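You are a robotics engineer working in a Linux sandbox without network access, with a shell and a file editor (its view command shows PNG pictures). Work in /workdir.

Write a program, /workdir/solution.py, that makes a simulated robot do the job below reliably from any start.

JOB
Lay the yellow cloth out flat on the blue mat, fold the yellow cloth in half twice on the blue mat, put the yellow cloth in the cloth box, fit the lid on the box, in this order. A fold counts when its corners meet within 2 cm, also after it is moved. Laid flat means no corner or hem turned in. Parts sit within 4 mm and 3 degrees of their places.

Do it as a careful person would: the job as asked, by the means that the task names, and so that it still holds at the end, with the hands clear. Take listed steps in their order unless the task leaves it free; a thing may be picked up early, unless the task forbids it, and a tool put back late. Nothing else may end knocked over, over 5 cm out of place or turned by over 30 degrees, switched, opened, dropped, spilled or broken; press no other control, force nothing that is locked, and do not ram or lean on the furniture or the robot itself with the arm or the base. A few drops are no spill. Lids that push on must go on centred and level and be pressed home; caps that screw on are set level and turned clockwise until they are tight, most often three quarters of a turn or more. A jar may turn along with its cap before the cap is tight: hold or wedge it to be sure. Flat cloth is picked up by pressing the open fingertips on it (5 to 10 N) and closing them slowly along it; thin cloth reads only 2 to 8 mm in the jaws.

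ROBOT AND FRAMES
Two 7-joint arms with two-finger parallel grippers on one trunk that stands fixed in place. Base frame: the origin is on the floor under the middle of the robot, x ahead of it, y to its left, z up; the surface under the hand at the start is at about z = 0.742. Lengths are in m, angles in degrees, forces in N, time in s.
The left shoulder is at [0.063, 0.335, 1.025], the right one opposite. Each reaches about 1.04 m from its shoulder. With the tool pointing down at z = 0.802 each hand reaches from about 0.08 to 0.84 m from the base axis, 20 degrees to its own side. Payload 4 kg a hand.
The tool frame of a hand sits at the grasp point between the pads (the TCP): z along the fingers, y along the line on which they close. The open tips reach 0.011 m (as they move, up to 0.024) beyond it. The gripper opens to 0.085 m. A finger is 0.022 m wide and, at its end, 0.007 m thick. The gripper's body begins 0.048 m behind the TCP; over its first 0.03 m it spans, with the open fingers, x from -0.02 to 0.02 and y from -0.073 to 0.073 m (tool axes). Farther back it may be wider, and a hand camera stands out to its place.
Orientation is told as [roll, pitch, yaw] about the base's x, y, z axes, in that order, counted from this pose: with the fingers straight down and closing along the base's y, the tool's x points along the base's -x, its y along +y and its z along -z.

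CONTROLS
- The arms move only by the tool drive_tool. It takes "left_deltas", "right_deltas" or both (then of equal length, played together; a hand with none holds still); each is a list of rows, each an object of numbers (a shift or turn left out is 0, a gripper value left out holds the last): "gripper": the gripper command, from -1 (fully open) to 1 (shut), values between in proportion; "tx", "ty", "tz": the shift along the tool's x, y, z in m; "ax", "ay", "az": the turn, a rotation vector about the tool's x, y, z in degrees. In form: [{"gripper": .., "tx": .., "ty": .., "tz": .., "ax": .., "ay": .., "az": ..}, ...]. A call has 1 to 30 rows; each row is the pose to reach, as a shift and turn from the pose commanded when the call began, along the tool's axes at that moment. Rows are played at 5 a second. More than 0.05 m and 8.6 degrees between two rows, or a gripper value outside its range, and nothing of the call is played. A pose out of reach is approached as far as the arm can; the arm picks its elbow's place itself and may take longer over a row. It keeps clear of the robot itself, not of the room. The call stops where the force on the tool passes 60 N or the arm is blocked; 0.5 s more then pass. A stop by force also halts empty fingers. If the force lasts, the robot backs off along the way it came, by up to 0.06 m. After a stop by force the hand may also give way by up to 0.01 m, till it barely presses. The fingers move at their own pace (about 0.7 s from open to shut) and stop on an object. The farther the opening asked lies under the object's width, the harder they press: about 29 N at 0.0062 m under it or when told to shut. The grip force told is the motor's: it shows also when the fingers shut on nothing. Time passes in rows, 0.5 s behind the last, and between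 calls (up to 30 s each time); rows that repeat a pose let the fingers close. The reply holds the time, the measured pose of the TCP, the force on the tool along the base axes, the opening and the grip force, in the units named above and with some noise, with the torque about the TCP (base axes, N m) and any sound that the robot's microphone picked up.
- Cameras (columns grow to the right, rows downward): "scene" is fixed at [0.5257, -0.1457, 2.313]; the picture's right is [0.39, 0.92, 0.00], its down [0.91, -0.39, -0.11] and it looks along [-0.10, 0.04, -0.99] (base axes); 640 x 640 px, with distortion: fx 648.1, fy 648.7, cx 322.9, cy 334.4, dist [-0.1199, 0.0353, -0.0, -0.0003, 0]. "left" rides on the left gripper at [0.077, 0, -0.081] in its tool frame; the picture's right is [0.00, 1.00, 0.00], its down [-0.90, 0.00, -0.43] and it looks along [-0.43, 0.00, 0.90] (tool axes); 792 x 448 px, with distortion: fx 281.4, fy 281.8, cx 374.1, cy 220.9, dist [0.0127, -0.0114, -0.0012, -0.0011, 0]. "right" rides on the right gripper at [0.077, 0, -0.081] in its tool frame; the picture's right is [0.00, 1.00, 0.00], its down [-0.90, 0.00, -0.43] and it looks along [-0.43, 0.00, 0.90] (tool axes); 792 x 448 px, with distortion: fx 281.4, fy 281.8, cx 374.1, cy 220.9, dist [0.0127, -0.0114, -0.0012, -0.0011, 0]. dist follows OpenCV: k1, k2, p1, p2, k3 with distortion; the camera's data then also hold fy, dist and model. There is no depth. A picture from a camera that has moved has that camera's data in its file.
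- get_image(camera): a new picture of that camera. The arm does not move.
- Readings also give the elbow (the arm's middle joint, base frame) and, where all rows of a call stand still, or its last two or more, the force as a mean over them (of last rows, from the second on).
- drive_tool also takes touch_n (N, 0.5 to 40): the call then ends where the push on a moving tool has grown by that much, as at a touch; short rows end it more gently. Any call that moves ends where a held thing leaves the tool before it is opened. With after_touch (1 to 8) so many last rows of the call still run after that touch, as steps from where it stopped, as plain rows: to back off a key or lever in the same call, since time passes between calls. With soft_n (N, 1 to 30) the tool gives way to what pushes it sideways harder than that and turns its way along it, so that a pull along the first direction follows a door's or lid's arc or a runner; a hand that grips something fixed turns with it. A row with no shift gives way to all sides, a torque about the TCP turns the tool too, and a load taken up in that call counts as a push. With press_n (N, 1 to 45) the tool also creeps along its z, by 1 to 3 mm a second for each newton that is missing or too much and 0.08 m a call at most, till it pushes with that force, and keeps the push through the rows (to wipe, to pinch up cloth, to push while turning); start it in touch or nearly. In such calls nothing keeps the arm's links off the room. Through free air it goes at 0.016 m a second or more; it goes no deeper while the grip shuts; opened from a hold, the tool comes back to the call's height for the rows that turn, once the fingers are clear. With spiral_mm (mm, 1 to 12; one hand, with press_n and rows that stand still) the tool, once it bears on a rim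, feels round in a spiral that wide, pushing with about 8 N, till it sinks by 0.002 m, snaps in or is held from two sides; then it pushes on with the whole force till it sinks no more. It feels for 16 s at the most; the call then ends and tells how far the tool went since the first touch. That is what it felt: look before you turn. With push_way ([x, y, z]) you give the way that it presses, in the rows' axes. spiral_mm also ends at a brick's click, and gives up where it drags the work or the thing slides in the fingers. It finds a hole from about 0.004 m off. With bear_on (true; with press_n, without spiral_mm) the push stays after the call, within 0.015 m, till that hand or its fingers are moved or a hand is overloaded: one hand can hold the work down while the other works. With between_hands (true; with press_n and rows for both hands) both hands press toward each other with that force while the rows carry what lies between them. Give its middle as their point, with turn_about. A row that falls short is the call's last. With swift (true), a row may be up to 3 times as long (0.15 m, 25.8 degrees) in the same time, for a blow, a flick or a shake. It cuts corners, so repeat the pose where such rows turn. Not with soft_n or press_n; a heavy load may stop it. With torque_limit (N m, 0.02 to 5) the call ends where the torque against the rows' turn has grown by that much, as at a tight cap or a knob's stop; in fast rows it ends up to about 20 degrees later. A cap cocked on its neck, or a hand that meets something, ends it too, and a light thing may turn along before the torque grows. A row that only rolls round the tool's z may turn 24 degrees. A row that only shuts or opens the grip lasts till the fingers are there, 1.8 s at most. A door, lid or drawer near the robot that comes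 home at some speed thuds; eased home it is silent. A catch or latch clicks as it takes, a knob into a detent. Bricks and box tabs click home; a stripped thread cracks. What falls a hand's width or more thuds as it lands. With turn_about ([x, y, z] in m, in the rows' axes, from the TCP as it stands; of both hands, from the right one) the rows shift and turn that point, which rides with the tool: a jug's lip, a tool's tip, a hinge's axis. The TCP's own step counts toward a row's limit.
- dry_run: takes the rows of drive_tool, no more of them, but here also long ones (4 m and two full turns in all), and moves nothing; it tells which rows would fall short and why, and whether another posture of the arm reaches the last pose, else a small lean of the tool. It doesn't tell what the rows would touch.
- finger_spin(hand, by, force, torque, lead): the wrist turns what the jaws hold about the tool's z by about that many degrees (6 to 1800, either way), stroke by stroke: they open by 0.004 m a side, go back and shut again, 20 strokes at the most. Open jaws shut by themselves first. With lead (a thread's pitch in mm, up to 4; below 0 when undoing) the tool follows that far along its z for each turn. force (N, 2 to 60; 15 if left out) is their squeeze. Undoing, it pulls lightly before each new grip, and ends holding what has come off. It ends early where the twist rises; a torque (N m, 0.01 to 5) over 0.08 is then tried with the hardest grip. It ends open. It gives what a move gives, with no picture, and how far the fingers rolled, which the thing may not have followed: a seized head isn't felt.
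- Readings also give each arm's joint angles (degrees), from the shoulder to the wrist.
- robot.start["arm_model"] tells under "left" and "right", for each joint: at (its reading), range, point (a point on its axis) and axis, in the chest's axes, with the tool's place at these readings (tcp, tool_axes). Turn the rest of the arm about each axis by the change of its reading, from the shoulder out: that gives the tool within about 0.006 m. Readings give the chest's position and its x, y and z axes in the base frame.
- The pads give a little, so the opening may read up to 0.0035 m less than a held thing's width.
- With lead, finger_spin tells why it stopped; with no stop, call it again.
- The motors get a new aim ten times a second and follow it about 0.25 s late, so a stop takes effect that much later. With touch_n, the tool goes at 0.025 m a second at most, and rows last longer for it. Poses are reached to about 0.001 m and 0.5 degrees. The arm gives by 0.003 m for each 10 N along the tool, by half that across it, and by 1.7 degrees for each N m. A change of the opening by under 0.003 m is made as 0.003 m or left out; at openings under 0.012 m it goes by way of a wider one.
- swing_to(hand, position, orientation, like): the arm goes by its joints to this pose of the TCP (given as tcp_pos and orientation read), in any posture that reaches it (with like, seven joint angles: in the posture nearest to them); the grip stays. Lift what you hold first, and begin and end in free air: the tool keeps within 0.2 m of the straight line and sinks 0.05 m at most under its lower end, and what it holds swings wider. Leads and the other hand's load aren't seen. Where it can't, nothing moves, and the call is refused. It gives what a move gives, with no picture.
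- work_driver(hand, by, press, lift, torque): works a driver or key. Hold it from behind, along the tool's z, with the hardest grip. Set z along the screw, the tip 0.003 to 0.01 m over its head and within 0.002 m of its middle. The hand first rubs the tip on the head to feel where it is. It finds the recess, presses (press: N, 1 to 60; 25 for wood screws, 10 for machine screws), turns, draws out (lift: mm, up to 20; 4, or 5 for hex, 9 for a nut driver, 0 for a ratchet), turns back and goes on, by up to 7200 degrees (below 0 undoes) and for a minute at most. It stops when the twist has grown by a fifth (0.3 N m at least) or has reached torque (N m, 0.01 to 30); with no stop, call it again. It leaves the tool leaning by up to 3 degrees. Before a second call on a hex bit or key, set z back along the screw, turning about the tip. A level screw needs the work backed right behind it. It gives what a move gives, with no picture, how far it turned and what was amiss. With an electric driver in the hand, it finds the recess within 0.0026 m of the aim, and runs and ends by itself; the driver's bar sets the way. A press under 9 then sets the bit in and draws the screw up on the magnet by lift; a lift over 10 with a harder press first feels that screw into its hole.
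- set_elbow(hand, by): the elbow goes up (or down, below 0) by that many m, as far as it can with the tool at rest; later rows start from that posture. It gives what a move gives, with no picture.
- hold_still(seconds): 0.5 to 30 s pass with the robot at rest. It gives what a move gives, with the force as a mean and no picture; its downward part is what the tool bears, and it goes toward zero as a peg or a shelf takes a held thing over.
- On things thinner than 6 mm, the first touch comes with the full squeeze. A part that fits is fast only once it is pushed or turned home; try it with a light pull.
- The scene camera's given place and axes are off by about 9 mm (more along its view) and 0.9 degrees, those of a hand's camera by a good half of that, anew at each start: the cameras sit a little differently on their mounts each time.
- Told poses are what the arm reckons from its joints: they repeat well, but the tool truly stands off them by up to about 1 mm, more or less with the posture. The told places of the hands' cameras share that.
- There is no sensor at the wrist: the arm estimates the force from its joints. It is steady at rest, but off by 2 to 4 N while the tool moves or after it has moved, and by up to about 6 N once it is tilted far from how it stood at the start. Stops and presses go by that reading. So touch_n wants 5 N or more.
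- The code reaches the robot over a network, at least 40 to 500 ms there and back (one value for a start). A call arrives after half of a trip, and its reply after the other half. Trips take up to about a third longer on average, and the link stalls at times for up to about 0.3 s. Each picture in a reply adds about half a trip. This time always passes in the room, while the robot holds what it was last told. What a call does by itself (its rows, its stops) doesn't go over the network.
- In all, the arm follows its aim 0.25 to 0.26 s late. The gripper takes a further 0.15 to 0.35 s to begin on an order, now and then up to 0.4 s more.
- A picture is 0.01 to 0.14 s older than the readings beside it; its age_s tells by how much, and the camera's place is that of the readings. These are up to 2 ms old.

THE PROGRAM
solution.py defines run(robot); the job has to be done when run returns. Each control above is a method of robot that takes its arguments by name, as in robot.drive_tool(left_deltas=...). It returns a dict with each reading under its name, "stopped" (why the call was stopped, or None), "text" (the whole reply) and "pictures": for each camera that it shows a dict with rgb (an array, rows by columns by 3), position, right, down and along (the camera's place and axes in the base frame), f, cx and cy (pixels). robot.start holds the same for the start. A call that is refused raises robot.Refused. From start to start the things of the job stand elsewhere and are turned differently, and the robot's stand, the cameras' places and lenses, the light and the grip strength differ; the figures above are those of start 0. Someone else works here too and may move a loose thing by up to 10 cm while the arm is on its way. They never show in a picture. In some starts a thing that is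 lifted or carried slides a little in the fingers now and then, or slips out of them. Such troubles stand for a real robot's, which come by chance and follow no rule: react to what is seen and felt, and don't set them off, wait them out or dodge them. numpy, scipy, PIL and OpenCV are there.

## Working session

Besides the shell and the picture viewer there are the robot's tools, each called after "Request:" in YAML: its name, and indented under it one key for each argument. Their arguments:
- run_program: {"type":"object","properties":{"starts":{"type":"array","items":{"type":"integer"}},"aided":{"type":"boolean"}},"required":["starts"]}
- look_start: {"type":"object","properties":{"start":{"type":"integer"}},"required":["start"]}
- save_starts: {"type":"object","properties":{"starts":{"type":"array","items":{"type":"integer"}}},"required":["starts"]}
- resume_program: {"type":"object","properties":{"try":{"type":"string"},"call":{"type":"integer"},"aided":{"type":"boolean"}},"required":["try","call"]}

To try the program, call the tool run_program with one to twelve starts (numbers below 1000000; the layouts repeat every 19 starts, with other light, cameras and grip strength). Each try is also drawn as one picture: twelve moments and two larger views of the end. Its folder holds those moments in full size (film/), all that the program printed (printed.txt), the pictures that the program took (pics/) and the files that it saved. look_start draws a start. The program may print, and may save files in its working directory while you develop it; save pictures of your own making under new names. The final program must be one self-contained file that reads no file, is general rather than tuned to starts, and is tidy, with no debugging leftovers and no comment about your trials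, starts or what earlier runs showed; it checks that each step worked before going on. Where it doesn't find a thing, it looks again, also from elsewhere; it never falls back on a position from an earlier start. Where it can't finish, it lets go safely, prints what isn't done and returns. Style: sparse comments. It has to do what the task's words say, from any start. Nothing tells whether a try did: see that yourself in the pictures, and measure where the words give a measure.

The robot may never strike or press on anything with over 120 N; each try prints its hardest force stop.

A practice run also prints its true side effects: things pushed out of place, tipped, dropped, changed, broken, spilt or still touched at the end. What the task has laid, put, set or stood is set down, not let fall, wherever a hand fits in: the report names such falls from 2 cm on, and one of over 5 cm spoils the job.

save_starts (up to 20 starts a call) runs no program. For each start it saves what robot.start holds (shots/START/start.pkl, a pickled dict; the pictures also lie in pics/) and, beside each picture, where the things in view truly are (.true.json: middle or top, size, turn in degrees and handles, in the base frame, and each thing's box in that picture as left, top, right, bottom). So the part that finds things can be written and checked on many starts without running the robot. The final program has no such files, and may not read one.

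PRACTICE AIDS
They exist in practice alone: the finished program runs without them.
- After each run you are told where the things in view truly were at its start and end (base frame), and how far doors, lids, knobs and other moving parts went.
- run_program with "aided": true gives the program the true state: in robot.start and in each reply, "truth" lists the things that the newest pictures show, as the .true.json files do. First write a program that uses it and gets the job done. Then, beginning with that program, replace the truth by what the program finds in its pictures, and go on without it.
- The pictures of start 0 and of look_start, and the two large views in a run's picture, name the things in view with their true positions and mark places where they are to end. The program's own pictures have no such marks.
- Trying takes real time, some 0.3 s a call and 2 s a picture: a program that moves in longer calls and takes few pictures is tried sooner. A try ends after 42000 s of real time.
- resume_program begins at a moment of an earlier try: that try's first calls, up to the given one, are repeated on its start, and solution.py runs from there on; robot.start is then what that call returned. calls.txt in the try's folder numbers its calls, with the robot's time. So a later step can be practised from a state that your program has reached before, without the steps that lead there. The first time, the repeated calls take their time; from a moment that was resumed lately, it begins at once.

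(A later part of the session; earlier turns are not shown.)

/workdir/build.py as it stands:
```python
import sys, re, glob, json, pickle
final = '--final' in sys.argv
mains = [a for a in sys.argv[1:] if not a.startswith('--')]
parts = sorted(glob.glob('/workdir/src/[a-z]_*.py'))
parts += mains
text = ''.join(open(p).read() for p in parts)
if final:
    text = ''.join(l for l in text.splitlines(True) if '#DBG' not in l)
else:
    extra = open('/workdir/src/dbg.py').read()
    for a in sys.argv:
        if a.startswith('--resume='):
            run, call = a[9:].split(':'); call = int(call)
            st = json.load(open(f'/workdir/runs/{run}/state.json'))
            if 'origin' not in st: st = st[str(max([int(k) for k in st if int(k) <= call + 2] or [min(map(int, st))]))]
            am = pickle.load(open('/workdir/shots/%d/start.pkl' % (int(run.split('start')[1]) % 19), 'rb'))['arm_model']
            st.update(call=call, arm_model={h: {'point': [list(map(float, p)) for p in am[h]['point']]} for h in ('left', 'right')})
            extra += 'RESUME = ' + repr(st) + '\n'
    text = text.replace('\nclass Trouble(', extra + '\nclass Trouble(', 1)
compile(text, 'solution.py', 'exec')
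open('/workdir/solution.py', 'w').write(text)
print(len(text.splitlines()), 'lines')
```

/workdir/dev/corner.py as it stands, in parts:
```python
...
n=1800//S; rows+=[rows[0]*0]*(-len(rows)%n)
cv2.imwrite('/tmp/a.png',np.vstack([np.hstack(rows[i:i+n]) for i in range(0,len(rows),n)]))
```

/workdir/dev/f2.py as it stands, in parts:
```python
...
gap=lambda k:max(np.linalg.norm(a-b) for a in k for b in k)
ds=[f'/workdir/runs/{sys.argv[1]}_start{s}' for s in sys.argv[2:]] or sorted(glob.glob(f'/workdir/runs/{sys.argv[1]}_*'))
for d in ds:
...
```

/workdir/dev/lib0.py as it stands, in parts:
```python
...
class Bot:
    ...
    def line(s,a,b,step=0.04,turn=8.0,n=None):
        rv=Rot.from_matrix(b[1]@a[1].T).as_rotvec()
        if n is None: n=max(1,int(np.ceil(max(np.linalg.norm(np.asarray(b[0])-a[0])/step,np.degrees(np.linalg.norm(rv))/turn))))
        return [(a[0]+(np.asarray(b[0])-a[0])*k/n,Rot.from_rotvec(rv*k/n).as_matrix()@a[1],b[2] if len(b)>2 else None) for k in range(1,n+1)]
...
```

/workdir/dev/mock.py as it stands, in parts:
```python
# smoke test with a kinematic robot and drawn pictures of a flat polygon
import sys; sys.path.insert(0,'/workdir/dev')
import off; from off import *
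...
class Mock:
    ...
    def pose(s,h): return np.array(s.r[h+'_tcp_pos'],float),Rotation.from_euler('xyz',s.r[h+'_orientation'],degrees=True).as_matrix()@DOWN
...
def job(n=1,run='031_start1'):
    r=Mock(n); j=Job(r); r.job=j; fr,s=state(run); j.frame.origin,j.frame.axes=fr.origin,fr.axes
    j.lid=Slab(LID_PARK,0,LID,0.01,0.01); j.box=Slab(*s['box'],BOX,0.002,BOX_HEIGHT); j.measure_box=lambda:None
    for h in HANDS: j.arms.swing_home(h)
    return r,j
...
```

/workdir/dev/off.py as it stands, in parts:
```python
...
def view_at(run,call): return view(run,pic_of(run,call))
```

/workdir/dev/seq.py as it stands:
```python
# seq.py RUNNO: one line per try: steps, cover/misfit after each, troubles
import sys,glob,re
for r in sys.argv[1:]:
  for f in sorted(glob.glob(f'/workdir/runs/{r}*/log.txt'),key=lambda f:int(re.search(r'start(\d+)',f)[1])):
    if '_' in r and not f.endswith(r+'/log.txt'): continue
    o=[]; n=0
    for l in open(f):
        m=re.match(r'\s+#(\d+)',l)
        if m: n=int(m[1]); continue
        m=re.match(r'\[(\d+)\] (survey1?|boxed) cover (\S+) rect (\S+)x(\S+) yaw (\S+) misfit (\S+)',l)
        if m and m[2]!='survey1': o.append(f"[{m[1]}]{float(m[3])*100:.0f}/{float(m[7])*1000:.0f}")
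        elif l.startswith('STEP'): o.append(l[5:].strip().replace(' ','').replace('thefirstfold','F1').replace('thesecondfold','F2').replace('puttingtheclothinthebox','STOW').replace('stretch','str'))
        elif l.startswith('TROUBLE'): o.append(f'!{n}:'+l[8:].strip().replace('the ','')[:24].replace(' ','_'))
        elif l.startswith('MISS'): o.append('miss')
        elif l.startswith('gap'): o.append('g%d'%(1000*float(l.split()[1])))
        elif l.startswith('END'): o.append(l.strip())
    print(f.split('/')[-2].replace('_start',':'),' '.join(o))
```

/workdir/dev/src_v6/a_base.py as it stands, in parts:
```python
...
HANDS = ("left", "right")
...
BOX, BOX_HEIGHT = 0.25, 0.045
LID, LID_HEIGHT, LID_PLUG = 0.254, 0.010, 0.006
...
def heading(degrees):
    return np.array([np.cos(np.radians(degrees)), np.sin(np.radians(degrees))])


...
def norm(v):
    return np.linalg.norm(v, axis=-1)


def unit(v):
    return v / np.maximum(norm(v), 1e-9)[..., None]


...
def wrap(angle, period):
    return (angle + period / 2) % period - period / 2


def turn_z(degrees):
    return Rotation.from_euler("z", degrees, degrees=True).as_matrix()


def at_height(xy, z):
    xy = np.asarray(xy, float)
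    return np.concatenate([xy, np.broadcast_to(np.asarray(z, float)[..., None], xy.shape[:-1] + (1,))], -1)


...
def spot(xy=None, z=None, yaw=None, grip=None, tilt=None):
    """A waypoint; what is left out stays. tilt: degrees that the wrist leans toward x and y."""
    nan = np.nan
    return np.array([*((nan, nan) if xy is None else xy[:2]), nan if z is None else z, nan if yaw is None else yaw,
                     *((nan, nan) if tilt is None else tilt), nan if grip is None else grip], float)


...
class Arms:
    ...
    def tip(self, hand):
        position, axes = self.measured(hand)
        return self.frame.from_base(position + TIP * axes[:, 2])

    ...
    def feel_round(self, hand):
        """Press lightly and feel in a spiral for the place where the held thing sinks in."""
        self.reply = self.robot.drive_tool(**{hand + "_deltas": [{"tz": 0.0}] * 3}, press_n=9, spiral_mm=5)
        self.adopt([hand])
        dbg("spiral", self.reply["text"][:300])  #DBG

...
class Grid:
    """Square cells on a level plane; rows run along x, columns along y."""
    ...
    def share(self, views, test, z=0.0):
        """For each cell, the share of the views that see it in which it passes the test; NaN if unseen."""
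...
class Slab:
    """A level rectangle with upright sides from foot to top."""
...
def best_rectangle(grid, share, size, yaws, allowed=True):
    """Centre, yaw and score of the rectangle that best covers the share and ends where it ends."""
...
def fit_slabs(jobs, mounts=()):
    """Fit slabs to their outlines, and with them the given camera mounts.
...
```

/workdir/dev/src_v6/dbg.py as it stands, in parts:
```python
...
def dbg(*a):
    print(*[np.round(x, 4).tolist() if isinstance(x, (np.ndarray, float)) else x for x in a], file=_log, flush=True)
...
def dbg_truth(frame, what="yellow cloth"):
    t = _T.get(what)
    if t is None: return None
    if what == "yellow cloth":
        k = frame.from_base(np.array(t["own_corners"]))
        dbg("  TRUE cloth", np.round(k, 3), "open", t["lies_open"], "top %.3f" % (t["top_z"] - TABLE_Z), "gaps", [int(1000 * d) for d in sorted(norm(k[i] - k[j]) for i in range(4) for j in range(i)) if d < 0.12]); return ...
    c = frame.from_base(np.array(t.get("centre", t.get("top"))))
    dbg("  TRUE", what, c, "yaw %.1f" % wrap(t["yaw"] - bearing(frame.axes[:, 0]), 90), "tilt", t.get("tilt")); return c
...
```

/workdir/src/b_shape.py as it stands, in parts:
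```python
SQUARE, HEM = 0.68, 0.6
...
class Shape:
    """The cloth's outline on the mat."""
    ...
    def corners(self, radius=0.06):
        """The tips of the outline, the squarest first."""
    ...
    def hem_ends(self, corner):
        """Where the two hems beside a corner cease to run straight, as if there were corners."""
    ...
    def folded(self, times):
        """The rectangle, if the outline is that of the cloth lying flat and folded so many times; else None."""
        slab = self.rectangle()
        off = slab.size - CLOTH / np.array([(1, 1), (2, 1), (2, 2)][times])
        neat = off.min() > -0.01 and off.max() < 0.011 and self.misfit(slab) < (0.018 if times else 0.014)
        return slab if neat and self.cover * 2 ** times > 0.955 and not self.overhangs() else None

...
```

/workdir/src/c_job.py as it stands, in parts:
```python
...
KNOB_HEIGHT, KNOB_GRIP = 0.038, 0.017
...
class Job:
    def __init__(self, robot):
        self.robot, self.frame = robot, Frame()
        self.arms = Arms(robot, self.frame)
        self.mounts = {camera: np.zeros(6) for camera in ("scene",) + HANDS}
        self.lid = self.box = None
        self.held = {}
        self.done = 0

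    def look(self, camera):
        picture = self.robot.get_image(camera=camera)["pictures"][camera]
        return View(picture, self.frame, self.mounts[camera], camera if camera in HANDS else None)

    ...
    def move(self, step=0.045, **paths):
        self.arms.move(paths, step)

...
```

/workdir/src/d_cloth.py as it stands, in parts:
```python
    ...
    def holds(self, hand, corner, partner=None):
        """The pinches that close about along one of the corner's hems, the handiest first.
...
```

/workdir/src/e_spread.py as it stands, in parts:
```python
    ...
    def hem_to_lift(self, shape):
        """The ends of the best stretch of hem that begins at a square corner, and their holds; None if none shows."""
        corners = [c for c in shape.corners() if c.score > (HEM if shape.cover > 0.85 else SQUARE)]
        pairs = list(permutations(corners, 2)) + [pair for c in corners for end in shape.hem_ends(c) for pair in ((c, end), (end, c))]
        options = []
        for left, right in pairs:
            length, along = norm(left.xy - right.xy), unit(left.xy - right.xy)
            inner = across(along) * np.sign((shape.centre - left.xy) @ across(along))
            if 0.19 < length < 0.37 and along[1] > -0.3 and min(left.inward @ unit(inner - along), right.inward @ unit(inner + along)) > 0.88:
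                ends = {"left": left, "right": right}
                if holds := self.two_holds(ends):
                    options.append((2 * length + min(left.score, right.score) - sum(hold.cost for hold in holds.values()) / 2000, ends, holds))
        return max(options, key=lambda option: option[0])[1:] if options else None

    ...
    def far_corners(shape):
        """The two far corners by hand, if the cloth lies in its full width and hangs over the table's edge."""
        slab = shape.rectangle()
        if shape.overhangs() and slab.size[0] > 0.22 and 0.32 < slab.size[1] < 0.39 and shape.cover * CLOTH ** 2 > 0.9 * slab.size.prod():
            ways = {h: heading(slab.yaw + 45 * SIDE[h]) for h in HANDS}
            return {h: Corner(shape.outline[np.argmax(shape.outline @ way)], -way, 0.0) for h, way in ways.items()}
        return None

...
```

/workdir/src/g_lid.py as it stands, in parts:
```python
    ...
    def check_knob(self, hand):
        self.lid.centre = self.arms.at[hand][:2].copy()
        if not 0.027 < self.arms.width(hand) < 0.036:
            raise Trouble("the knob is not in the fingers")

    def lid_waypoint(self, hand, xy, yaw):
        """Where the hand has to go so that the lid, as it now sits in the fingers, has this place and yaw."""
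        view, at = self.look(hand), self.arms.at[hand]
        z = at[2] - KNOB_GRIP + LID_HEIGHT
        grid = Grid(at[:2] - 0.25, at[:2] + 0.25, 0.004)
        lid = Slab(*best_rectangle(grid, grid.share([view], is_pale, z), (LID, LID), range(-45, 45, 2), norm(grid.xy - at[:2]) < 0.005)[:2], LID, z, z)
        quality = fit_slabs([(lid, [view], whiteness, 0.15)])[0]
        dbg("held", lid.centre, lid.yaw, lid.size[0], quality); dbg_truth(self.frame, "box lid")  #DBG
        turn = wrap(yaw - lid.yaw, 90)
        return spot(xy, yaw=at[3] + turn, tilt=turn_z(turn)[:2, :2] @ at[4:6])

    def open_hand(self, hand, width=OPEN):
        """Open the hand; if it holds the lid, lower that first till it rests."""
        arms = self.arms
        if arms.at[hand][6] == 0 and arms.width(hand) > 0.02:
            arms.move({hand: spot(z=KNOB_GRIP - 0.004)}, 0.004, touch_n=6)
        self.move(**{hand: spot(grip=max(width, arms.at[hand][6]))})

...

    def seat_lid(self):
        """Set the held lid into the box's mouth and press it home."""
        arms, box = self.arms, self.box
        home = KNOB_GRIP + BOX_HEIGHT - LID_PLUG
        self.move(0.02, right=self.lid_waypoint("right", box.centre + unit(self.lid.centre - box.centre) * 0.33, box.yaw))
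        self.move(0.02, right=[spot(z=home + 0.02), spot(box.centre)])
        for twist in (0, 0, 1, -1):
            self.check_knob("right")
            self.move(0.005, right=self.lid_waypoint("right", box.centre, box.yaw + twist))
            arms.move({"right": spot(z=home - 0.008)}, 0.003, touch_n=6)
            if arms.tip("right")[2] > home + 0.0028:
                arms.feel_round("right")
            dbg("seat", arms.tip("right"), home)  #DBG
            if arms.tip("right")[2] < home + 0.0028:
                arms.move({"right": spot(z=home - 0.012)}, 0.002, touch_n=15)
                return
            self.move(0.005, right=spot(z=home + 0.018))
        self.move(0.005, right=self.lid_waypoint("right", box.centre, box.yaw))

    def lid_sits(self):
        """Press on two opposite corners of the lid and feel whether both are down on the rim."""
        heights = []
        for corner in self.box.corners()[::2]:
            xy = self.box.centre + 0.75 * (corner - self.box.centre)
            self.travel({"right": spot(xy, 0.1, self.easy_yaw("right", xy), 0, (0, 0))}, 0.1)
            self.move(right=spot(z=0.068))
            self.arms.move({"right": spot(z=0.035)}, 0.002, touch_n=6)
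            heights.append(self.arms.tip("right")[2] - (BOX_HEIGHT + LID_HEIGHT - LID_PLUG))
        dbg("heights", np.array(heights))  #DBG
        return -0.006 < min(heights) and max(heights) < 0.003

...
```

```bash
cd /workdir && python3 - <<'EOF'
import sys; sys.path.insert(0,'dev'); from ed import *
cut(G,'    def lid_waypoint','    def open_hand','''    def lid_waypoint(self, hand, xy, yaw):
        """Where the hand has to go so that the lid, as it now sits in the fingers, has this place and yaw."""
        view, at = self.look(hand), self.arms.at[hand]
        eye, z = view.pose()[0], at[2] - KNOB_GRIP + LID_HEIGHT
        grid = Grid(at[:2] - 0.25, at[:2] + 0.25, 0.004)
        lid = Slab(*best_rectangle(grid, grid.share([view], is_pale, z), (LID, LID), range(-45, 45, 2), norm(grid.xy - at[:2]) < 0.005)[:2], LID, z, z)
        quality = fit_slabs([(lid, [view], whiteness, 0.15)])[0]
        slid = eye + (at_height(lid.centre, z) - eye) * LID / lid.size[0] - at_height(at[:2], z)
        slid *= quality > 0.6 and 0.005 < norm(slid) < 0.03
        self.lid_sag = -slid[2]
        dbg("held", lid.centre, lid.yaw, lid.size[0], quality, slid); dbg_truth(self.frame, "box lid")  #DBG
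        turn = wrap(yaw - lid.yaw, 90)
        return spot(xy - slid[:2], yaw=at[3] + turn, tilt=turn_z(turn)[:2, :2] @ at[4:6])

''')
cut(G,'    def seat_lid','    def lid_sits','''    def seat_lid(self):
        """Set the held lid into the box's mouth and press it home."""
        arms, box = self.arms, self.box
        above = KNOB_GRIP + BOX_HEIGHT + 0.014
        self.move(0.02, right=self.lid_waypoint("right", box.centre + unit(self.lid.centre - box.centre) * 0.3, box.yaw))
        self.move(0.02, right=[spot(z=above + self.lid_sag), spot(box.centre)])
        for twist in (0, 0, 1, -1):
            self.check_knob("right")
            self.move(0.005, right=self.lid_waypoint("right", box.centre, box.yaw + twist))
            home = KNOB_GRIP + BOX_HEIGHT - LID_PLUG + self.lid_sag
            arms.move({"right": spot(z=home - 0.008)}, 0.003, touch_n=6)
            if arms.tip("right")[2] > home + 0.0028:
                arms.feel_round("right")
            dbg("seat", arms.tip("right"), home)  #DBG
            if arms.tip("right")[2] < home + 0.0028:
                arms.move({"right": spot(z=home - 0.012)}, 0.002, touch_n=15)
                return
            self.move(0.005, right=spot(z=above + self.lid_sag))
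        self.move(0.005, right=self.lid_waypoint("right", box.centre, box.yaw))

''')
sub(G,'return -0.006 < min(heights) and max(heights) < 0.003','return -0.006 < min(heights) and max(heights) < 0.0008')
sub(C,'        self.lid = self.box = None\n','        self.lid = self.box = None\n        self.lid_sag = 0.0\n')
EOF
cat > dev/hems.py <<'EOF'
# hems.py RUN starts: offline choice of hem_to_lift on each recorded survey
import sys,time; sys.path.insert(0,'/workdir/dev')
from mock import *
T=[]
for s in sys.argv[2:]:
    run=f'{sys.argv[1]}_start{s}'; r,j=job(int(s)%19,run)
    for f in sorted(glob.glob(f'/workdir/runs/{run}/m*_survey.jpg')):
        n=int(os.path.basename(f)[1:4]); sh=Shape([view_at(run,n-1),view_at(run,n)])
        if sh.cover<0.33 or any(sh.folded(k) for k in range(3)) or j.far_corners(sh): continue
        t=time.time(); hem=j.hem_to_lift(sh); t=time.time()-t
        im=cv2.imread(f)[:,:660].copy(); px=lambda p:tuple(int(x) for x in ((p-[-0.3,-0.3])*1000)[::-1])
        for c in sh.corners():
            if c.score>SQUARE:
                for e in sh.hem_ends(c): cv2.line(im,px(c.xy),px(e.xy),(255,255,255),2)
        if hem:
            for h in HANDS:
                c,o=hem[0][h],hem[1][h]; p=c.xy+o.inset; d=heading(o.yaw+90)*0.02
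                cv2.line(im,px(p-d),px(p+d),(0,0,255) if h=='right' else (0,160,0),8); cv2.line(im,px(p),px(p-0.06*heading(o.yaw)),(0,0,0),2)
        im=cv2.resize(im[30:500,100:600],(235,220),interpolation=cv2.INTER_AREA)
        cv2.putText(im,f'{s}:{n} {t:.1f}s '+(' '.join('%d'%o.carry for o in hem[1].values()) if hem else ''),(2,215),0,0.4,(255,255,255),1); T.append(im)
while len(T)%8: T.append(T[0]*0)
cv2.imwrite('/tmp/a.png',np.vstack([np.hstack(T[i:i+8]) for i in range(0,len(T),8)]))
EOF
python3 dev/hems.py 054 0 2 3 5 6 7 9 10 14 16
```

```text
(no output)
```

View /tmp/a.png

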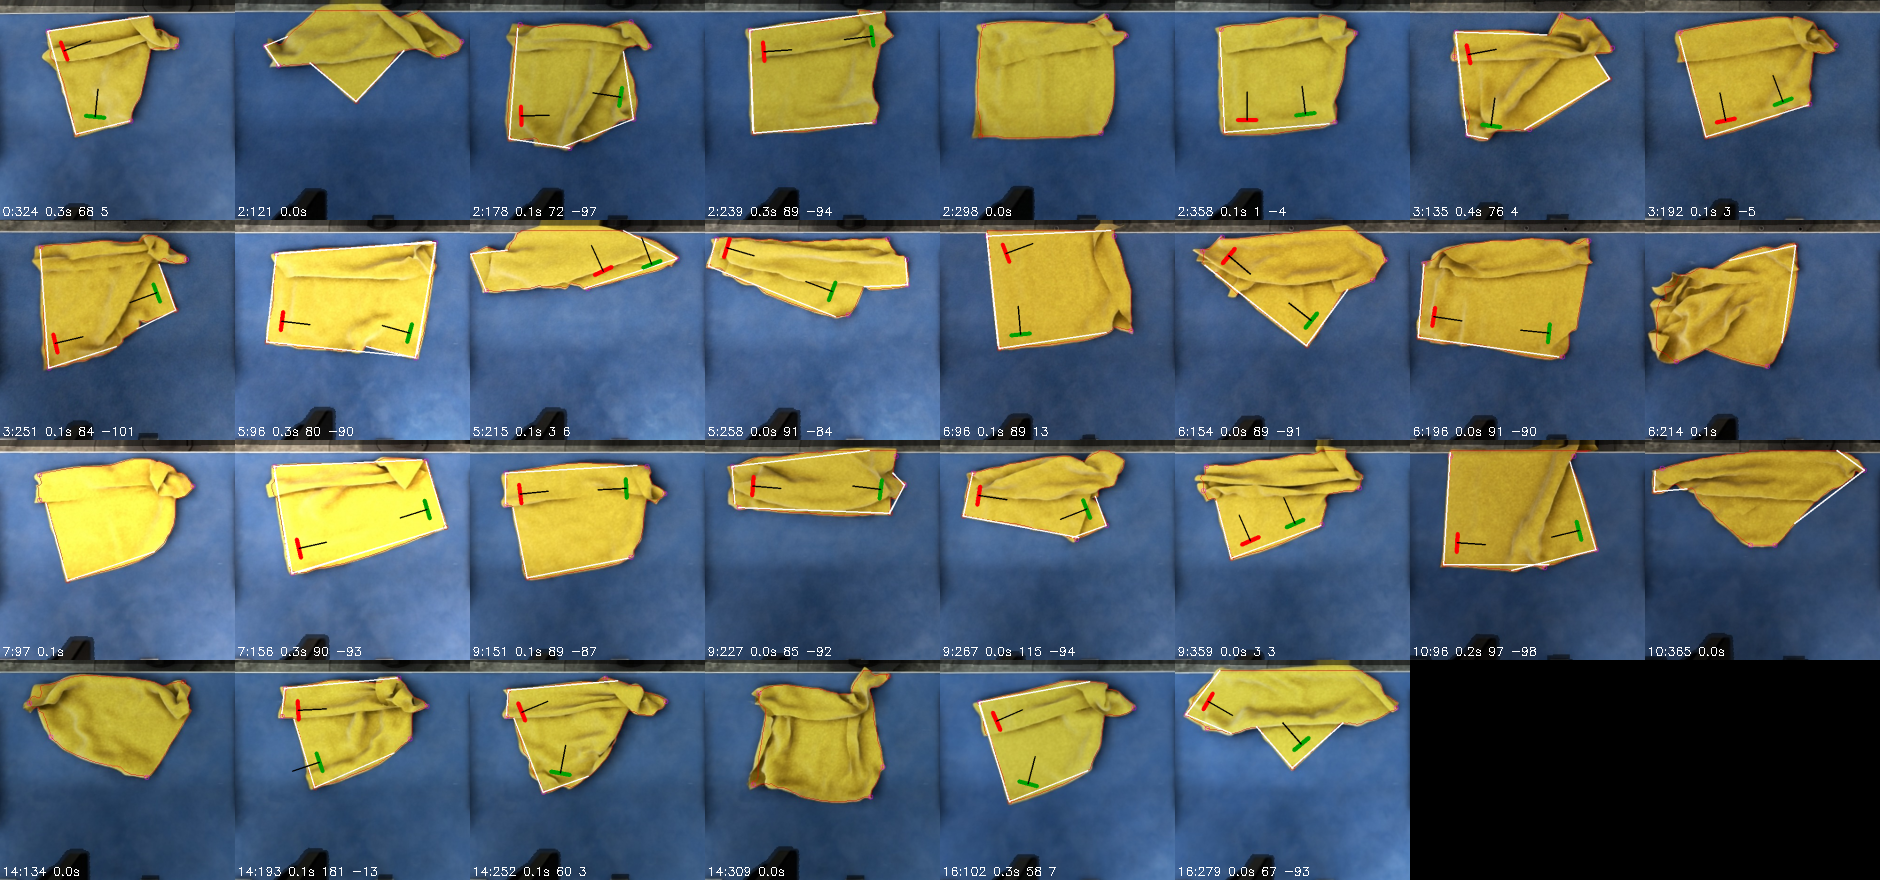

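```bash
cd /workdir && python3 - <<'EOF'
import sys; sys.path.insert(0,'dev'); from ed import *
sub(E,'''        corners = [c for c in shape.corners() if c.score > (HEM if shape.cover > 0.85 else SQUARE)]
        pairs = list(permutations(corners, 2)) + [pair for c in corners for end in shape.hem_ends(c) for pair in ((c, end), (end, c))]
''','''        corners = [c for c in shape.corners() if c.score > (HEM if shape.cover > 0.45 else SQUARE)]
        pairs = list(permutations(corners, 2))
        pairs += [pair for c in corners if c.score > SQUARE for end in shape.hem_ends(c) for pair in permutations((c, end))]
''')
sub(E,'''                    options.append((2 * length + min(left.score, right.score) - sum(hold.cost for hold in holds.values()) / 2000, ends, holds))
''','''                    merit = 2 * length + sum(c.score + c.xy[0] - holds[h].cost / 600 for h, c in ends.items()) / 2
                    options.append((merit, ends, holds))
''')
EOF
python3 build.py && python3 dev/mock.py
```

```text
1508 lines
spread trouble the cloth does not lie flat 223
spread2 ok 31
fetch ok 9
f1 ok 14
f2 ok 45
stow ok 17
w ok 7
```

Request:
run_program:
  starts: [0,1,2,4,6,8,9,11,13,14,15,17]
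  aided: true

```text
start 0: the program ran to its end; ended at 543 s after 297 calls; force stops 0; side effects: none; picture: runs/059_start0/film.png
truly, at the start (base frame, m): yellow cloth middle [0.453, -0.203, 0.761], its own corners [[0.423, -0.176, 0.743], [0.344, -0.227, 0.75], [0.434, -0.273, 0.743], [0.575, -0.105, 0.743]], 25% lying open; blue mat top [0.453, -0.121, 0.742], turned 178.0 degrees; cloth box top [0.396, -0.464, 0.746], turned -92.0 degrees; box lid middle [0.485, 0.258, 0.761], turned -78.0 degrees; cloth box middle [0.396, -0.464, 0.764], turned -92.0 degrees
truly, at the end (base frame, m): yellow cloth middle [0.39, -0.459, 0.749], its own corners [[0.299, -0.375, 0.747], [0.315, -0.374, 0.747], [0.294, -0.393, 0.753], [0.3, -0.376, 0.748]], 26% lying open; blue mat top [0.453, -0.121, 0.742], turned 178.0 degrees; cloth box top [0.397, -0.464, 0.746], turned -92.0 degrees; box lid middle [0.398, -0.464, 0.799], turned -91.0 degrees; cloth box middle [0.397, -0.464, 0.764], turned -92.0 degrees; flanged steel tube middle [0.437, 0.53, 0.77], turned -92.0 degrees; short steel stub middle [0.357, 0.528, 0.758], turned -92.0 degrees; small copper blank middle [0.54, 0.509, 0.77], turned -2.0 degrees; small copper blank middle [0.541, 0.553, 0.77], turned -2.0 degrees; bronze bellows middle [0.449, 0.605, 0.777], turned -92.0 degrees; large steel blank middle [0.543, 0.597, 0.777], turned -2.0 degrees

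start 1: the program ran to its end; ended at 835 s after 380 calls; force stops 0; side effects: none; picture: runs/059_start1/film.png
truly, at the start (base frame, m): yellow cloth middle [0.502, -0.035, 0.761], its own corners [[0.467, -0.006, 0.743], [0.407, -0.074, 0.745], [0.493, -0.112, 0.743], [0.623, 0.081, 0.743]], 27% lying open; blue mat top [0.556, -0.048, 0.742], turned -174.0 degrees; cloth box top [0.543, -0.396, 0.746], turned -84.0 degrees; box lid middle [0.572, 0.291, 0.761], turned 13.0 degrees; cloth box middle [0.543, -0.396, 0.764], turned -84.0 degrees
truly, at the end (base frame, m): yellow cloth middle [0.54, -0.388, 0.749], its own corners [[0.452, -0.317, 0.747], [0.46, -0.328, 0.749], [0.442, -0.316, 0.749], [0.448, -0.317, 0.757]], 26% lying open; blue mat top [0.556, -0.048, 0.742], turned -174.0 degrees; cloth box top [0.543, -0.396, 0.746], turned -84.0 degrees; box lid middle [0.482, -0.013, 0.761], turned 5.0 degrees; flanged steel tube middle [0.456, 0.596, 0.77], turned -84.0 degrees; short steel stub middle [0.377, 0.583, 0.758], turned -84.0 degrees; small copper blank middle [0.561, 0.588, 0.77], turned 6.0 degrees; flanged steel tube middle [0.379, 0.659, 0.77], turned -84.0 degrees; bronze bellows middle [0.458, 0.672, 0.777], turned -84.0 degrees; small copper blank middle [0.557, 0.632, 0.77], turned 6.0 degrees; large steel blank middle [0.552, 0.676, 0.777], turned 6.0 degrees
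  ^^^^^^^^^^^^^^^^^^^^^^^^^^^^^^^^
RuntimeError: call limit

start 2: the program ran to its end; ended at 579 s after 327 calls; force stops 0; side effects: none; picture: runs/059_start2/film.png
truly, at the start (base frame, m): yellow cloth middle [0.472, -0.063, 0.759], its own corners [[0.447, -0.051, 0.743], [0.395, -0.132, 0.749], [0.512, -0.124, 0.743], [0.536, 0.07, 0.743]], 26% lying open; blue mat top [0.538, -0.014, 0.742], turned 179.0 degrees; cloth box top [0.487, -0.358, 0.746], turned -91.0 degrees; box lid middle [0.523, 0.3, 0.761], turned -30.0 degrees; cloth box middle [0.487, -0.358, 0.764], turned -91.0 degrees
truly, at the end (base frame, m): yellow cloth middle [0.489, -0.355, 0.749], its own corners [[0.412, -0.266, 0.747], [0.419, -0.267, 0.75], [0.407, -0.261, 0.749], [0.408, -0.263, 0.748]], 26% lying open; blue mat top [0.538, -0.014, 0.742], turned 179.0 degrees; cloth box top [0.487, -0.358, 0.746], turned -91.0 degrees; box lid middle [0.489, -0.356, 0.799], turned -1.0 degrees; cloth box middle [0.487, -0.358, 0.764], turned -91.0 degrees; flanged steel tube middle [0.511, 0.637, 0.77], turned -91.0 degrees; short steel stub middle [0.431, 0.634, 0.758], turned -91.0 degrees; small copper blank middle [0.615, 0.618, 0.77], turned -1.0 degrees; flanged steel tube middle [0.442, 0.708, 0.77], turned -91.0 degrees; bronze bellows middle [0.522, 0.712, 0.777], turned -91.0 degrees; small copper blank middle [0.615, 0.662, 0.77], turned -1.0 degrees; large steel blank middle [0.616, 0.706, 0.777], turned -1.0 degrees

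start 4: the program ran to its end; ended at 463 s after 237 calls; force stops 0; side effects: none; picture: runs/059_start4/film.png
truly, at the start (base frame, m): yellow cloth middle [0.494, -0.106, 0.762], its own corners [[0.462, -0.06, 0.744], [0.386, -0.131, 0.75], [0.467, -0.173, 0.743], [0.639, -0.023, 0.743]], 27% lying open; blue mat top [0.572, -0.089, 0.742], turned 177.0 degrees; cloth box top [0.509, -0.431, 0.746], turned -93.0 degrees; box lid middle [0.579, 0.255, 0.761], turned 173.0 degrees; cloth box middle [0.509, -0.431, 0.764], turned -93.0 degrees
truly, at the end (base frame, m): yellow cloth middle [0.51, -0.445, 0.749], its own corners [[0.429, -0.36, 0.752], [0.431, -0.359, 0.747], [0.434, -0.353, 0.748], [0.431, -0.354, 0.749]], 26% lying open; blue mat top [0.572, -0.089, 0.742], turned 177.0 degrees; cloth box top [0.509, -0.431, 0.746], turned -93.0 degrees; box lid middle [0.509, -0.432, 0.799], turned 177.0 degrees; cloth box middle [0.509, -0.431, 0.764], turned -93.0 degrees; flanged steel tube middle [0.567, 0.563, 0.77], turned -93.0 degrees; short steel stub middle [0.487, 0.561, 0.758], turned -93.0 degrees; small copper blank middle [0.67, 0.54, 0.77], turned -3.0 degrees; flanged steel tube middle [0.501, 0.636, 0.77], turned -93.0 degrees; small copper blank middle [0.672, 0.584, 0.77], turned -3.0 degrees; bronze bellows middle [0.581, 0.637, 0.777], turned -93.0 degrees; large steel blank middle [0.674, 0.628, 0.777], turned -3.0 degrees

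start 6: the program ran to its end; ended at 434 s after 218 calls; force stops 0; side effects: none; picture: runs/059_start6/film.png
truly, at the start (base frame, m): yellow cloth middle [0.549, 0.107, 0.761], its own corners [[0.512, 0.133, 0.742], [0.448, 0.062, 0.752], [0.546, 0.023, 0.743], [0.656, 0.195, 0.743]], 29% lying open; blue mat top [0.567, 0.136, 0.742], turned -173.0 degrees; cloth box top [0.56, -0.212, 0.746], turned -83.0 degrees; box lid middle [0.563, 0.466, 0.761], turned 149.0 degrees; cloth box middle [0.56, -0.212, 0.764], turned -83.0 degrees
truly, at the end (base frame, m): yellow cloth middle [0.555, -0.204, 0.749], its own corners [[0.468, -0.126, 0.747], [0.465, -0.122, 0.748], [0.459, -0.128, 0.75], [0.467, -0.14, 0.75]], 26% lying open; blue mat top [0.567, 0.136, 0.742], turned -173.0 degrees; cloth box top [0.56, -0.212, 0.746], turned -83.0 degrees; box lid middle [0.562, -0.21, 0.799], turned -174.0 degrees; cloth box middle [0.56, -0.212, 0.764], turned -83.0 degrees; flanged steel tube middle [0.457, 0.779, 0.77], turned -83.0 degrees; short steel stub middle [0.378, 0.765, 0.758], turned -83.0 degrees; small copper blank middle [0.562, 0.772, 0.77], turned 7.0 degrees; flanged steel tube middle [0.379, 0.84, 0.77], turned -83.0 degrees; bronze bellows middle [0.458, 0.854, 0.777], turned -83.0 degrees; small copper blank middle [0.557, 0.816, 0.77], turned 7.0 degrees; large steel blank middle [0.552, 0.86, 0.777], turned 6.0 degrees

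start 8: the program ran to its end; ended at 816 s after 380 calls; force stops 0; side effects: none; picture: runs/059_start8/film.png
truly, at the start (base frame, m): yellow cloth middle [0.378, -0.008, 0.762], its own corners [[0.351, 0.022, 0.742], [0.291, -0.063, 0.745], [0.365, -0.087, 0.743], [0.484, 0.103, 0.743]], 26% lying open; blue mat top [0.446, 0.025, 0.742], turned -177.0 degrees; cloth box top [0.419, -0.322, 0.746], turned -87.0 degrees; box lid middle [0.429, 0.371, 0.761], turned -14.0 degrees; cloth box middle [0.419, -0.322, 0.764], turned -87.0 degrees
truly, at the end (base frame, m): yellow cloth middle [0.289, 0.059, 0.727], its own corners [[0.2, -0.121, 0.647], [0.184, 0.223, 0.639], [0.439, 0.248, 0.747], [0.463, -0.101, 0.743]], 75% lying open; blue mat top [0.446, 0.025, 0.742], turned -177.0 degrees; cloth box top [0.419, -0.322, 0.746], turned -87.0 degrees; box lid middle [0.341, 0.451, 0.761], turned 3.0 degrees; cloth box middle [0.419, -0.322, 0.764], turned -87.0 degrees
  ^^^^^^^^^^^^^^^^^^^^^^^^^^^^^^^^
RuntimeError: call limit

start 9: the program ran to its end; ended at 782 s after 380 calls; force stops 0; side effects: viewport cloth is still touched; picture: runs/059_start9/film.png
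truly, at the start (base frame, m): yellow cloth middle [0.618, 0.098, 0.761], its own corners [[0.58, 0.123, 0.743], [0.517, 0.055, 0.752], [0.611, 0.02, 0.743], [0.758, 0.184, 0.743]], 25% lying open; blue mat top [0.644, 0.049, 0.742], turned -175.0 degrees; cloth box top [0.627, -0.298, 0.746], turned -85.0 degrees; box lid middle [0.669, 0.429, 0.761], turned -168.0 degrees; cloth box middle [0.627, -0.298, 0.764], turned -85.0 degrees
truly, at the end (base frame, m): yellow cloth middle [0.609, 0.102, 0.745], its own corners [[0.453, 0.212, 0.747], [0.612, -0.084, 0.743], [0.624, -0.093, 0.743], [0.45, 0.207, 0.748]], 50% lying open; blue mat top [0.644, 0.049, 0.742], turned -175.0 degrees; cloth box top [0.627, -0.298, 0.746], turned -85.0 degrees; box lid middle [0.528, 0.471, 0.761], turned -175.0 degrees; cloth box middle [0.627, -0.298, 0.764], turned -85.0 degrees
  ^^^^^^^^^^^^^^^^^^^^^^^^^^^^^^^^
RuntimeError: call limit

start 11: the program ran to its end; ended at 457 s after 264 calls; force stops 0; side effects: none; picture: runs/059_start11/film.png
truly, at the start (base frame, m): yellow cloth middle [0.54, -0.019, 0.762], its own corners [[0.499, -0.015, 0.743], [0.465, -0.084, 0.748], [0.551, -0.105, 0.748], [0.639, 0.129, 0.743]], 26% lying open; blue mat top [0.531, -0.002, 0.742], turned -178.0 degrees; cloth box top [0.498, -0.348, 0.746], turned -88.0 degrees; box lid middle [0.465, 0.425, 0.761], turned -106.0 degrees; cloth box middle [0.498, -0.348, 0.764], turned -88.0 degrees
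truly, at the end (base frame, m): yellow cloth middle [0.499, -0.35, 0.749], its own corners [[0.43, -0.255, 0.747], [0.422, -0.254, 0.747], [0.419, -0.255, 0.75], [0.411, -0.288, 0.749]], 27% lying open; blue mat top [0.531, -0.002, 0.742], turned -178.0 degrees; cloth box top [0.498, -0.348, 0.746], turned -88.0 degrees; box lid middle [0.499, -0.347, 0.799], turned -88.0 degrees; cloth box middle [0.498, -0.348, 0.764], turned -88.0 degrees; flanged steel tube middle [0.469, 0.647, 0.77], turned -88.0 degrees; short steel stub middle [0.389, 0.639, 0.758], turned -88.0 degrees; small copper blank middle [0.573, 0.633, 0.77], turned 2.0 degrees; flanged steel tube middle [0.396, 0.714, 0.77], turned -88.0 degrees; small copper blank middle [0.571, 0.677, 0.77], turned 2.0 degrees; bronze bellows middle [0.476, 0.722, 0.777], turned -88.0 degrees; large steel blank middle [0.57, 0.721, 0.777], turned 2.0 degrees

start 13: the program ran to its end; ended at 934 s after 380 calls; force stops 0; side effects: none; picture: runs/059_start13/film.png
truly, at the start (base frame, m): yellow cloth middle [0.54, -0.103, 0.763], its own corners [[0.51, -0.076, 0.743], [0.449, -0.159, 0.749], [0.548, -0.187, 0.743], [0.647, 0.018, 0.744]], 23% lying open; blue mat top [0.552, -0.031, 0.742], turned 176.0 degrees; cloth box top [0.48, -0.371, 0.746], turned -94.0 degrees; box lid middle [0.605, 0.268, 0.761], turned -114.0 degrees; cloth box middle [0.48, -0.371, 0.764], turned -94.0 degrees
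truly, at the end (base frame, m): yellow cloth middle [0.479, -0.375, 0.749], its own corners [[0.406, -0.278, 0.748], [0.413, -0.279, 0.747], [0.41, -0.279, 0.747], [0.429, -0.31, 0.751]], 26% lying open; blue mat top [0.552, -0.031, 0.742], turned 176.0 degrees; cloth box top [0.48, -0.371, 0.746], turned -94.0 degrees; box lid middle [0.504, 0.406, 0.761], turned -94.0 degrees; cloth box middle [0.48, -0.371, 0.764], turned -94.0 degrees; flanged steel tube middle [0.562, 0.621, 0.77], turned -94.0 degrees; short steel stub middle [0.482, 0.622, 0.758], turned -94.0 degrees; small copper blank middle [0.665, 0.596, 0.77], turned -4.0 degrees; flanged steel tube middle [0.498, 0.696, 0.77], turned -94.0 degrees; bronze bellows middle [0.578, 0.696, 0.777], turned -94.0 degrees; small copper blank middle [0.668, 0.64, 0.77], turned -4.0 degrees; large steel blank middle [0.671, 0.684, 0.777], turned -4.0 degrees
  ^^^^^^^^^^^^^^^^^^^^^^^^^^^^^^^^
RuntimeError: call limit

start 14: the program ran to its end; ended at 548 s after 278 calls; force stops 0; side effects: none; picture: runs/059_start14/film.png
truly, at the start (base frame, m): yellow cloth middle [0.558, -0.072, 0.765], its own corners [[0.532, -0.048, 0.742], [0.47, -0.13, 0.751], [0.571, -0.126, 0.759], [0.689, 0.025, 0.745]], 22% lying open; blue mat top [0.543, -0.043, 0.742], turned -179.0 degrees; cloth box top [0.504, -0.388, 0.746], turned -89.0 degrees; box lid middle [0.577, 0.323, 0.761], turned -31.0 degrees; cloth box middle [0.504, -0.388, 0.764], turned -89.0 degrees
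truly, at the end (base frame, m): yellow cloth middle [0.505, -0.391, 0.75], its own corners [[0.414, -0.313, 0.747], [0.411, -0.314, 0.753], [0.414, -0.303, 0.753], [0.438, -0.306, 0.751]], 26% lying open; blue mat top [0.543, -0.043, 0.742], turned -179.0 degrees; cloth box top [0.504, -0.389, 0.746], turned -89.0 degrees; box lid middle [0.502, -0.391, 0.799], turned 1.0 degrees; cloth box middle [0.504, -0.389, 0.764], turned -89.0 degrees; flanged steel tube middle [0.491, 0.607, 0.77], turned -89.0 degrees; short steel stub middle [0.411, 0.6, 0.758], turned -89.0 degrees; small copper blank middle [0.595, 0.591, 0.77], turned 1.0 degrees; flanged steel tube middle [0.419, 0.675, 0.77], turned -89.0 degrees; bronze bellows middle [0.499, 0.682, 0.777], turned -89.0 degrees; small copper blank middle [0.594, 0.635, 0.77], turned 1.0 degrees; large steel blank middle [0.593, 0.679, 0.777], turned 1.0 degrees

start 15: the program ran to its end; ended at 566 s after 289 calls; force stops 0; side effects: none; picture: runs/059_start15/film.png
truly, at the start (base frame, m): yellow cloth middle [0.584, 0.149, 0.761], its own corners [[0.544, 0.167, 0.743], [0.504, 0.07, 0.75], [0.607, 0.08, 0.743], [0.63, 0.296, 0.753]], 30% lying open; blue mat top [0.592, 0.09, 0.742], turned -174.0 degrees; cloth box top [0.582, -0.257, 0.746], turned -84.0 degrees; box lid middle [0.589, 0.398, 0.761], turned 151.0 degrees; cloth box middle [0.582, -0.257, 0.764], turned -84.0 degrees
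truly, at the end (base frame, m): yellow cloth middle [0.582, -0.269, 0.749], its own corners [[0.489, -0.187, 0.747], [0.496, -0.203, 0.762], [0.497, -0.188, 0.747], [0.495, -0.188, 0.747]], 26% lying open; blue mat top [0.592, 0.09, 0.742], turned -174.0 degrees; cloth box top [0.582, -0.257, 0.746], turned -84.0 degrees; box lid middle [0.582, -0.259, 0.799], turned -174.0 degrees; cloth box middle [0.582, -0.257, 0.764], turned -84.0 degrees; flanged steel tube middle [0.486, 0.734, 0.77], turned -84.0 degrees; short steel stub middle [0.407, 0.72, 0.758], turned -84.0 degrees; small copper blank middle [0.591, 0.727, 0.77], turned 6.0 degrees; flanged steel tube middle [0.409, 0.796, 0.77], turned -84.0 degrees; bronze bellows middle [0.488, 0.81, 0.777], turned -84.0 degrees; small copper blank middle [0.587, 0.771, 0.77], turned 6.0 degrees; large steel blank middle [0.582, 0.815, 0.777], turned 6.0 degrees

start 17: the program ran to its end; ended at 778 s after 380 calls; force stops 0; side effects: none; picture: runs/059_start17/film.png
truly, at the start (base frame, m): yellow cloth middle [0.505, -0.055, 0.764], its own corners [[0.456, -0.028, 0.743], [0.415, -0.111, 0.744], [0.534, -0.126, 0.743], [0.62, 0.073, 0.772]], 22% lying open; blue mat top [0.529, -0.013, 0.742], turned -176.0 degrees; cloth box top [0.505, -0.36, 0.746], turned -86.0 degrees; box lid middle [0.519, 0.345, 0.761], turned -169.0 degrees; cloth box middle [0.505, -0.36, 0.764], turned -86.0 degrees
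truly, at the end (base frame, m): yellow cloth middle [0.479, 0.035, 0.744], its own corners [[0.343, 0.171, 0.754], [0.458, -0.156, 0.759], [0.461, -0.16, 0.744], [0.346, 0.175, 0.752]], 51% lying open; blue mat top [0.529, -0.013, 0.742], turned -176.0 degrees; cloth box top [0.505, -0.36, 0.746], turned -86.0 degrees; box lid middle [0.423, 0.413, 0.761], turned -176.0 degrees; cloth box middle [0.505, -0.36, 0.764], turned -86.0 degrees; green gauge plug middle [0.991, -0.07, 0.749], turned 4.0 degrees
  ^^^^^^^^^^^^^^^^^^^^^^^^^^^^^^^^
RuntimeError: call limit
```

```bash
cd /workdir && python3 dev/seq.py 059 && cat dev/f2.py && python3 dev/f2.py 059
```

```text
059:0 [38]24/58 open miss g305 [82]30/97 open g266 [118]41/137 hem29 g277 [141]61/24 draw [150]96/19 str [159]99/8 F1 [177]51/6 F2 [210]25/6 STOW [231]26/8 !243:stopped_in_row_10_(left_ END 5
059:1 [38]26/71 open g286 [72]36/119 edge28 g263 [94]51/33 edge26 g202 [113]64/32 hem24 g169 [132]64/87 edge30 g291 [153]66/75 edge28 g260 [178]59/12 open g265 [212]64/78 edge30 g272 [235]67/31 draw [244]100/7 F1 [261]51/8 F2 [299]26/11 STOW [320]26/5
059:2 [38]25/43 open g382 [73]44/151 hem27 !74:cloth_is_no_longer_where [83]44/151 hem27 !84:cloth_is_no_longer_where [93]44/151 hem27 !94:cloth_is_no_longer_where [103]44/153 open g322 [140]47/84 edge29 g313 [161]80/17 edge34 g304 [182]70/7 draw [191]101/5 F1 [208]51/6 F2 [240]26/9 STOW [261]25/14 !273:stopped_in_row_14_(left_ END 5
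059:4 [38]25/83 open g218 [71]57/35 edge22 g261 [92]71/8 draw [101]99/6 F1 [118]51/6 F2 miss [155]25/7 STOW [176]26/9 !182:lid_is_no_longer_where_i END 5
059:6 [38]27/52 open g210 [71]55/47 edge28 g291 [93]71/27 draw [102]99/6 F1 [119]51/6 F2 [145]26/11 STOW [166]26/13 END 5
059:8 !25:lid_is_no_longer_where_i [47]25/54 open miss miss g220 [96]52/40 edge26 miss miss g294 [132]70/48 edge31 g285 [155]56/39 hem24 g168 [174]68/91 edge30 g277 [197]72/17 draw [206]99/45 edge35 g305 [229]72/9 draw [238]101/6 F1 [255]52/6 F2 [293]27/14 open g338 [330]60/128 edge32 g295 [352]64/19 draw [361]100/14 edge35 g305
059:9 [38]23/88 open g337 [72]51/150 edge32 g297 [94]53/114 edge31 g267 [117]54/28 hem24 g155 [136]60/101 edge30 g281 [157]65/54 edge31 g274 [181]57/14 open g234 [216]78/21 edge35 g297 [237]67/9 draw [246]101/7 F1 [263]51/15 F2 miss [300]27/21 open g325 [334]67/17 draw [343]100/10 F1 [360]52/12 F2
059:11 [38]25/67 open g284 [72]76/50 draw [81]87/50 hem29 g250 [104]68/24 draw [113]98/43 edge35 g309 [134]71/14 draw [143]100/13 F1 [160]51/7 F2 miss [191]26/12 STOW [212]27/22 END 5
059:13 [38]22/67 open g296 [72]31/72 open g311 [107]37/74 open miss g239 [147]24/71 open g192 [179]24/66 open g271 [215]65/77 edge33 g291 [238]78/29 hem31 g277 [260]70/25 draw [269]99/18 hem34 g306 [290]65/33 draw [299]100/14 F1 [316]50/16 F2 [362]25/5 STOW
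059:14 [38]21/80 open g381 [73]32/77 edge26 g275 [94]23/73 open g351 [131]48/53 edge34 g308 [152]70/11 draw [161]100/6 F1 [178]51/14 F2 [205]26/11 STOW [226]25/17 END 5
059:15 !31:stopped_in_row_7_(left_h [52]28/72 open g195 [87]29/100 open g354 [122]33/73 hem33 g312 [143]60/51 hem30 g274 [164]70/13 draw [173]100/10 F1 [190]51/11 F2 [216]25/8 STOW [237]26/9 END 5
059:17 [38]23/85 open g235 [70]43/97 edge28 g302 [96]70/7 draw [105]100/6 F1 [122]51/6 F2 !155:stopped_in_row_8_(right_ [164]20/51 open g295 [201]32/75 open g332 [237]69/28 edge33 g301 [258]71/26 draw [267]100/22 hem32 g272 [288]73/14 draw [297]100/23 edge35 g289 [318]68/23 draw [327]101/16 edge35 g304 [350]71/8 draw [359]101/7 F1 [376]52/9 F2
# f2.py RUN [starts]: true corners through each second fold and stow, relative to their mean, layers from bottom to top
import sys,glob,numpy as np,re
def rot(a): a=np.radians(a); return np.array([[np.cos(a),-np.sin(a),0],[np.sin(a),np.cos(a),0],[0,0,1]])
gap=lambda k:max(np.linalg.norm(a-b) for a in k for b in k)
ds=[f'/workdir/runs/{sys.argv[1]}_start{s}' for s in sys.argv[2:]] or sorted(glob.glob(f'/workdir/runs/{sys.argv[1]}_*'))
for d in ds:
    L=open(d+'/log.txt').read().split('\n'); o=[]
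    for i,l in enumerate(L):
        m=re.match(r'\[(\d+)\] (survey|boxed) cover (\S+) rect (\S+)x(\S+) yaw (\S+) misfit (\S+)',l)
        if m and 'TRUE' in L[i+1] and float(m[7])<0.03 and float(m[4])<0.2:
            k=np.array(eval(re.search(r'\[\[.*\]\]',L[i+1])[0]))@rot(float(m[6]))*1000
            if gap(k)<60:
                order=np.argsort(k[:,2],kind='stable'); c=k.mean(0)
                o.append(f"[{m[1]}]{'Q' if m[2]=='survey' else 'BOX'} "+' '.join('%d(%d %d %d)'%(j,*np.round(k[j]-c)[:2],k[j,2]) for j in order)+' G%d'%gap(k)+('\n   ' if m[2]=='boxed' else ''))
            elif float(m[3])>0.45:
                pairs=sorted(((np.linalg.norm(k[a]-k[b]),a,b) for a in range(4) for b in range(a)))[:2]
                o.append(f"[{m[1]}]H "+' '.join('%d-%d(%d %d %d)'%(a,b,*np.round(k[a]-k[b])) for _,a,b in sorted(pairs,key=lambda p:k[p[1],1])))
    if o: print(d.split('start')[1],' '.join(o).rstrip())
0 [177]H 1-0(-5 2 0) 3-2(7 -1 -5) [210]Q 0(-6 -1 1) 1(12 -3 1) 3(-6 0 2) 2(0 3 6) G19 [231]BOX 0(-3 4 5) 1(13 5 5) 3(-2 3 6) 2(-9 -13 11) G29
1 [261]H 1-0(18 12 0) 3-2(-5 -1 6) [299]Q 0(6 1 1) 2(-10 3 2) 1(8 -10 3) 3(-4 5 9) G22 [320]BOX 0(2 2 5) 1(8 -10 7) 2(-8 5 7) 3(-2 3 15) G22
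11 [160]H 1-0(20 12 -5) 3-2(-6 -3 1) [191]Q 0(24 8 1) 1(8 -10 1) 2(-14 8 1) 3(-18 -6 3) G44 [212]BOX 0(9 8 5) 1(1 9 5) 3(-8 -25 7) 2(-2 8 8) G37
13 [316]H 2-1(-13 -2 -2) 3-0(4 -20 0) [362]Q 0(-12 5 1) 1(-1 5 1) 2(-2 1 1) 3(15 -11 7) G31
14 [178]H 1-0(0 2 -1) 3-2(-6 -6 0) [205]Q 0(-6 -11 1) 3(18 13 4) 2(-5 16 10) 1(-7 -17 12) G39 [226]BOX 0(-5 -4 5) 3(19 3 9) 1(-8 -5 11) 2(-5 6 11) G27
15 [190]H 3-2(6 8 -1) 1-0(-4 -9 14) [216]Q 0(-10 1 1) 2(11 -1 1) 3(-2 0 1) 1(2 -1 16) G21 [237]BOX 0(-5 5 5) 2(3 3 5) 3(1 3 5) 1(1 -12 20) G23
17 [122]H 3-0(-8 1 4) 2-1(-4 -2 0) [376]H 2-1(2 -5 -15) 3-0(4 3 -2)
2 [208]H 3-0(8 4 0) 2-1(9 3 0) [240]Q 0(10 -2 1) 3(2 0 1) 2(-9 1 2) 1(-4 0 3) G19 [261]BOX 0(1 -2 5) 3(-4 1 6) 2(-5 3 7) 1(8 -2 8) G13
4 [118]H 2-1(7 -2 0) 3-0(10 1 -2) [155]Q 1(-3 -14 1) 2(3 5 1) 3(-3 2 3) 0(3 7 5) G21 [176]BOX 1(0 -2 5) 2(3 4 6) 3(0 2 7) 0(-2 -4 10) G9
6 [119]H 1-0(5 -4 -2) 3-2(-4 0 -1) [145]Q 0(9 -5 1) 1(3 4 1) 2(-10 0 2) 3(-1 1 2) G19 [166]BOX 0(4 3 5) 1(1 6 6) 2(-6 2 8) 3(1 -11 8) G17
8 [255]H 3-0(7 -2 0) 2-1(3 2 0) [293]Q 0(13 -5 1) 2(-14 3 1) 3(7 1 1) 1(-6 1 2) G29
9 [263]H 2-1(10 -4 -2) 3-0(3 -3 0) [360]H 2-1(8 -9 0) 3-0(5 -5 -2)
```

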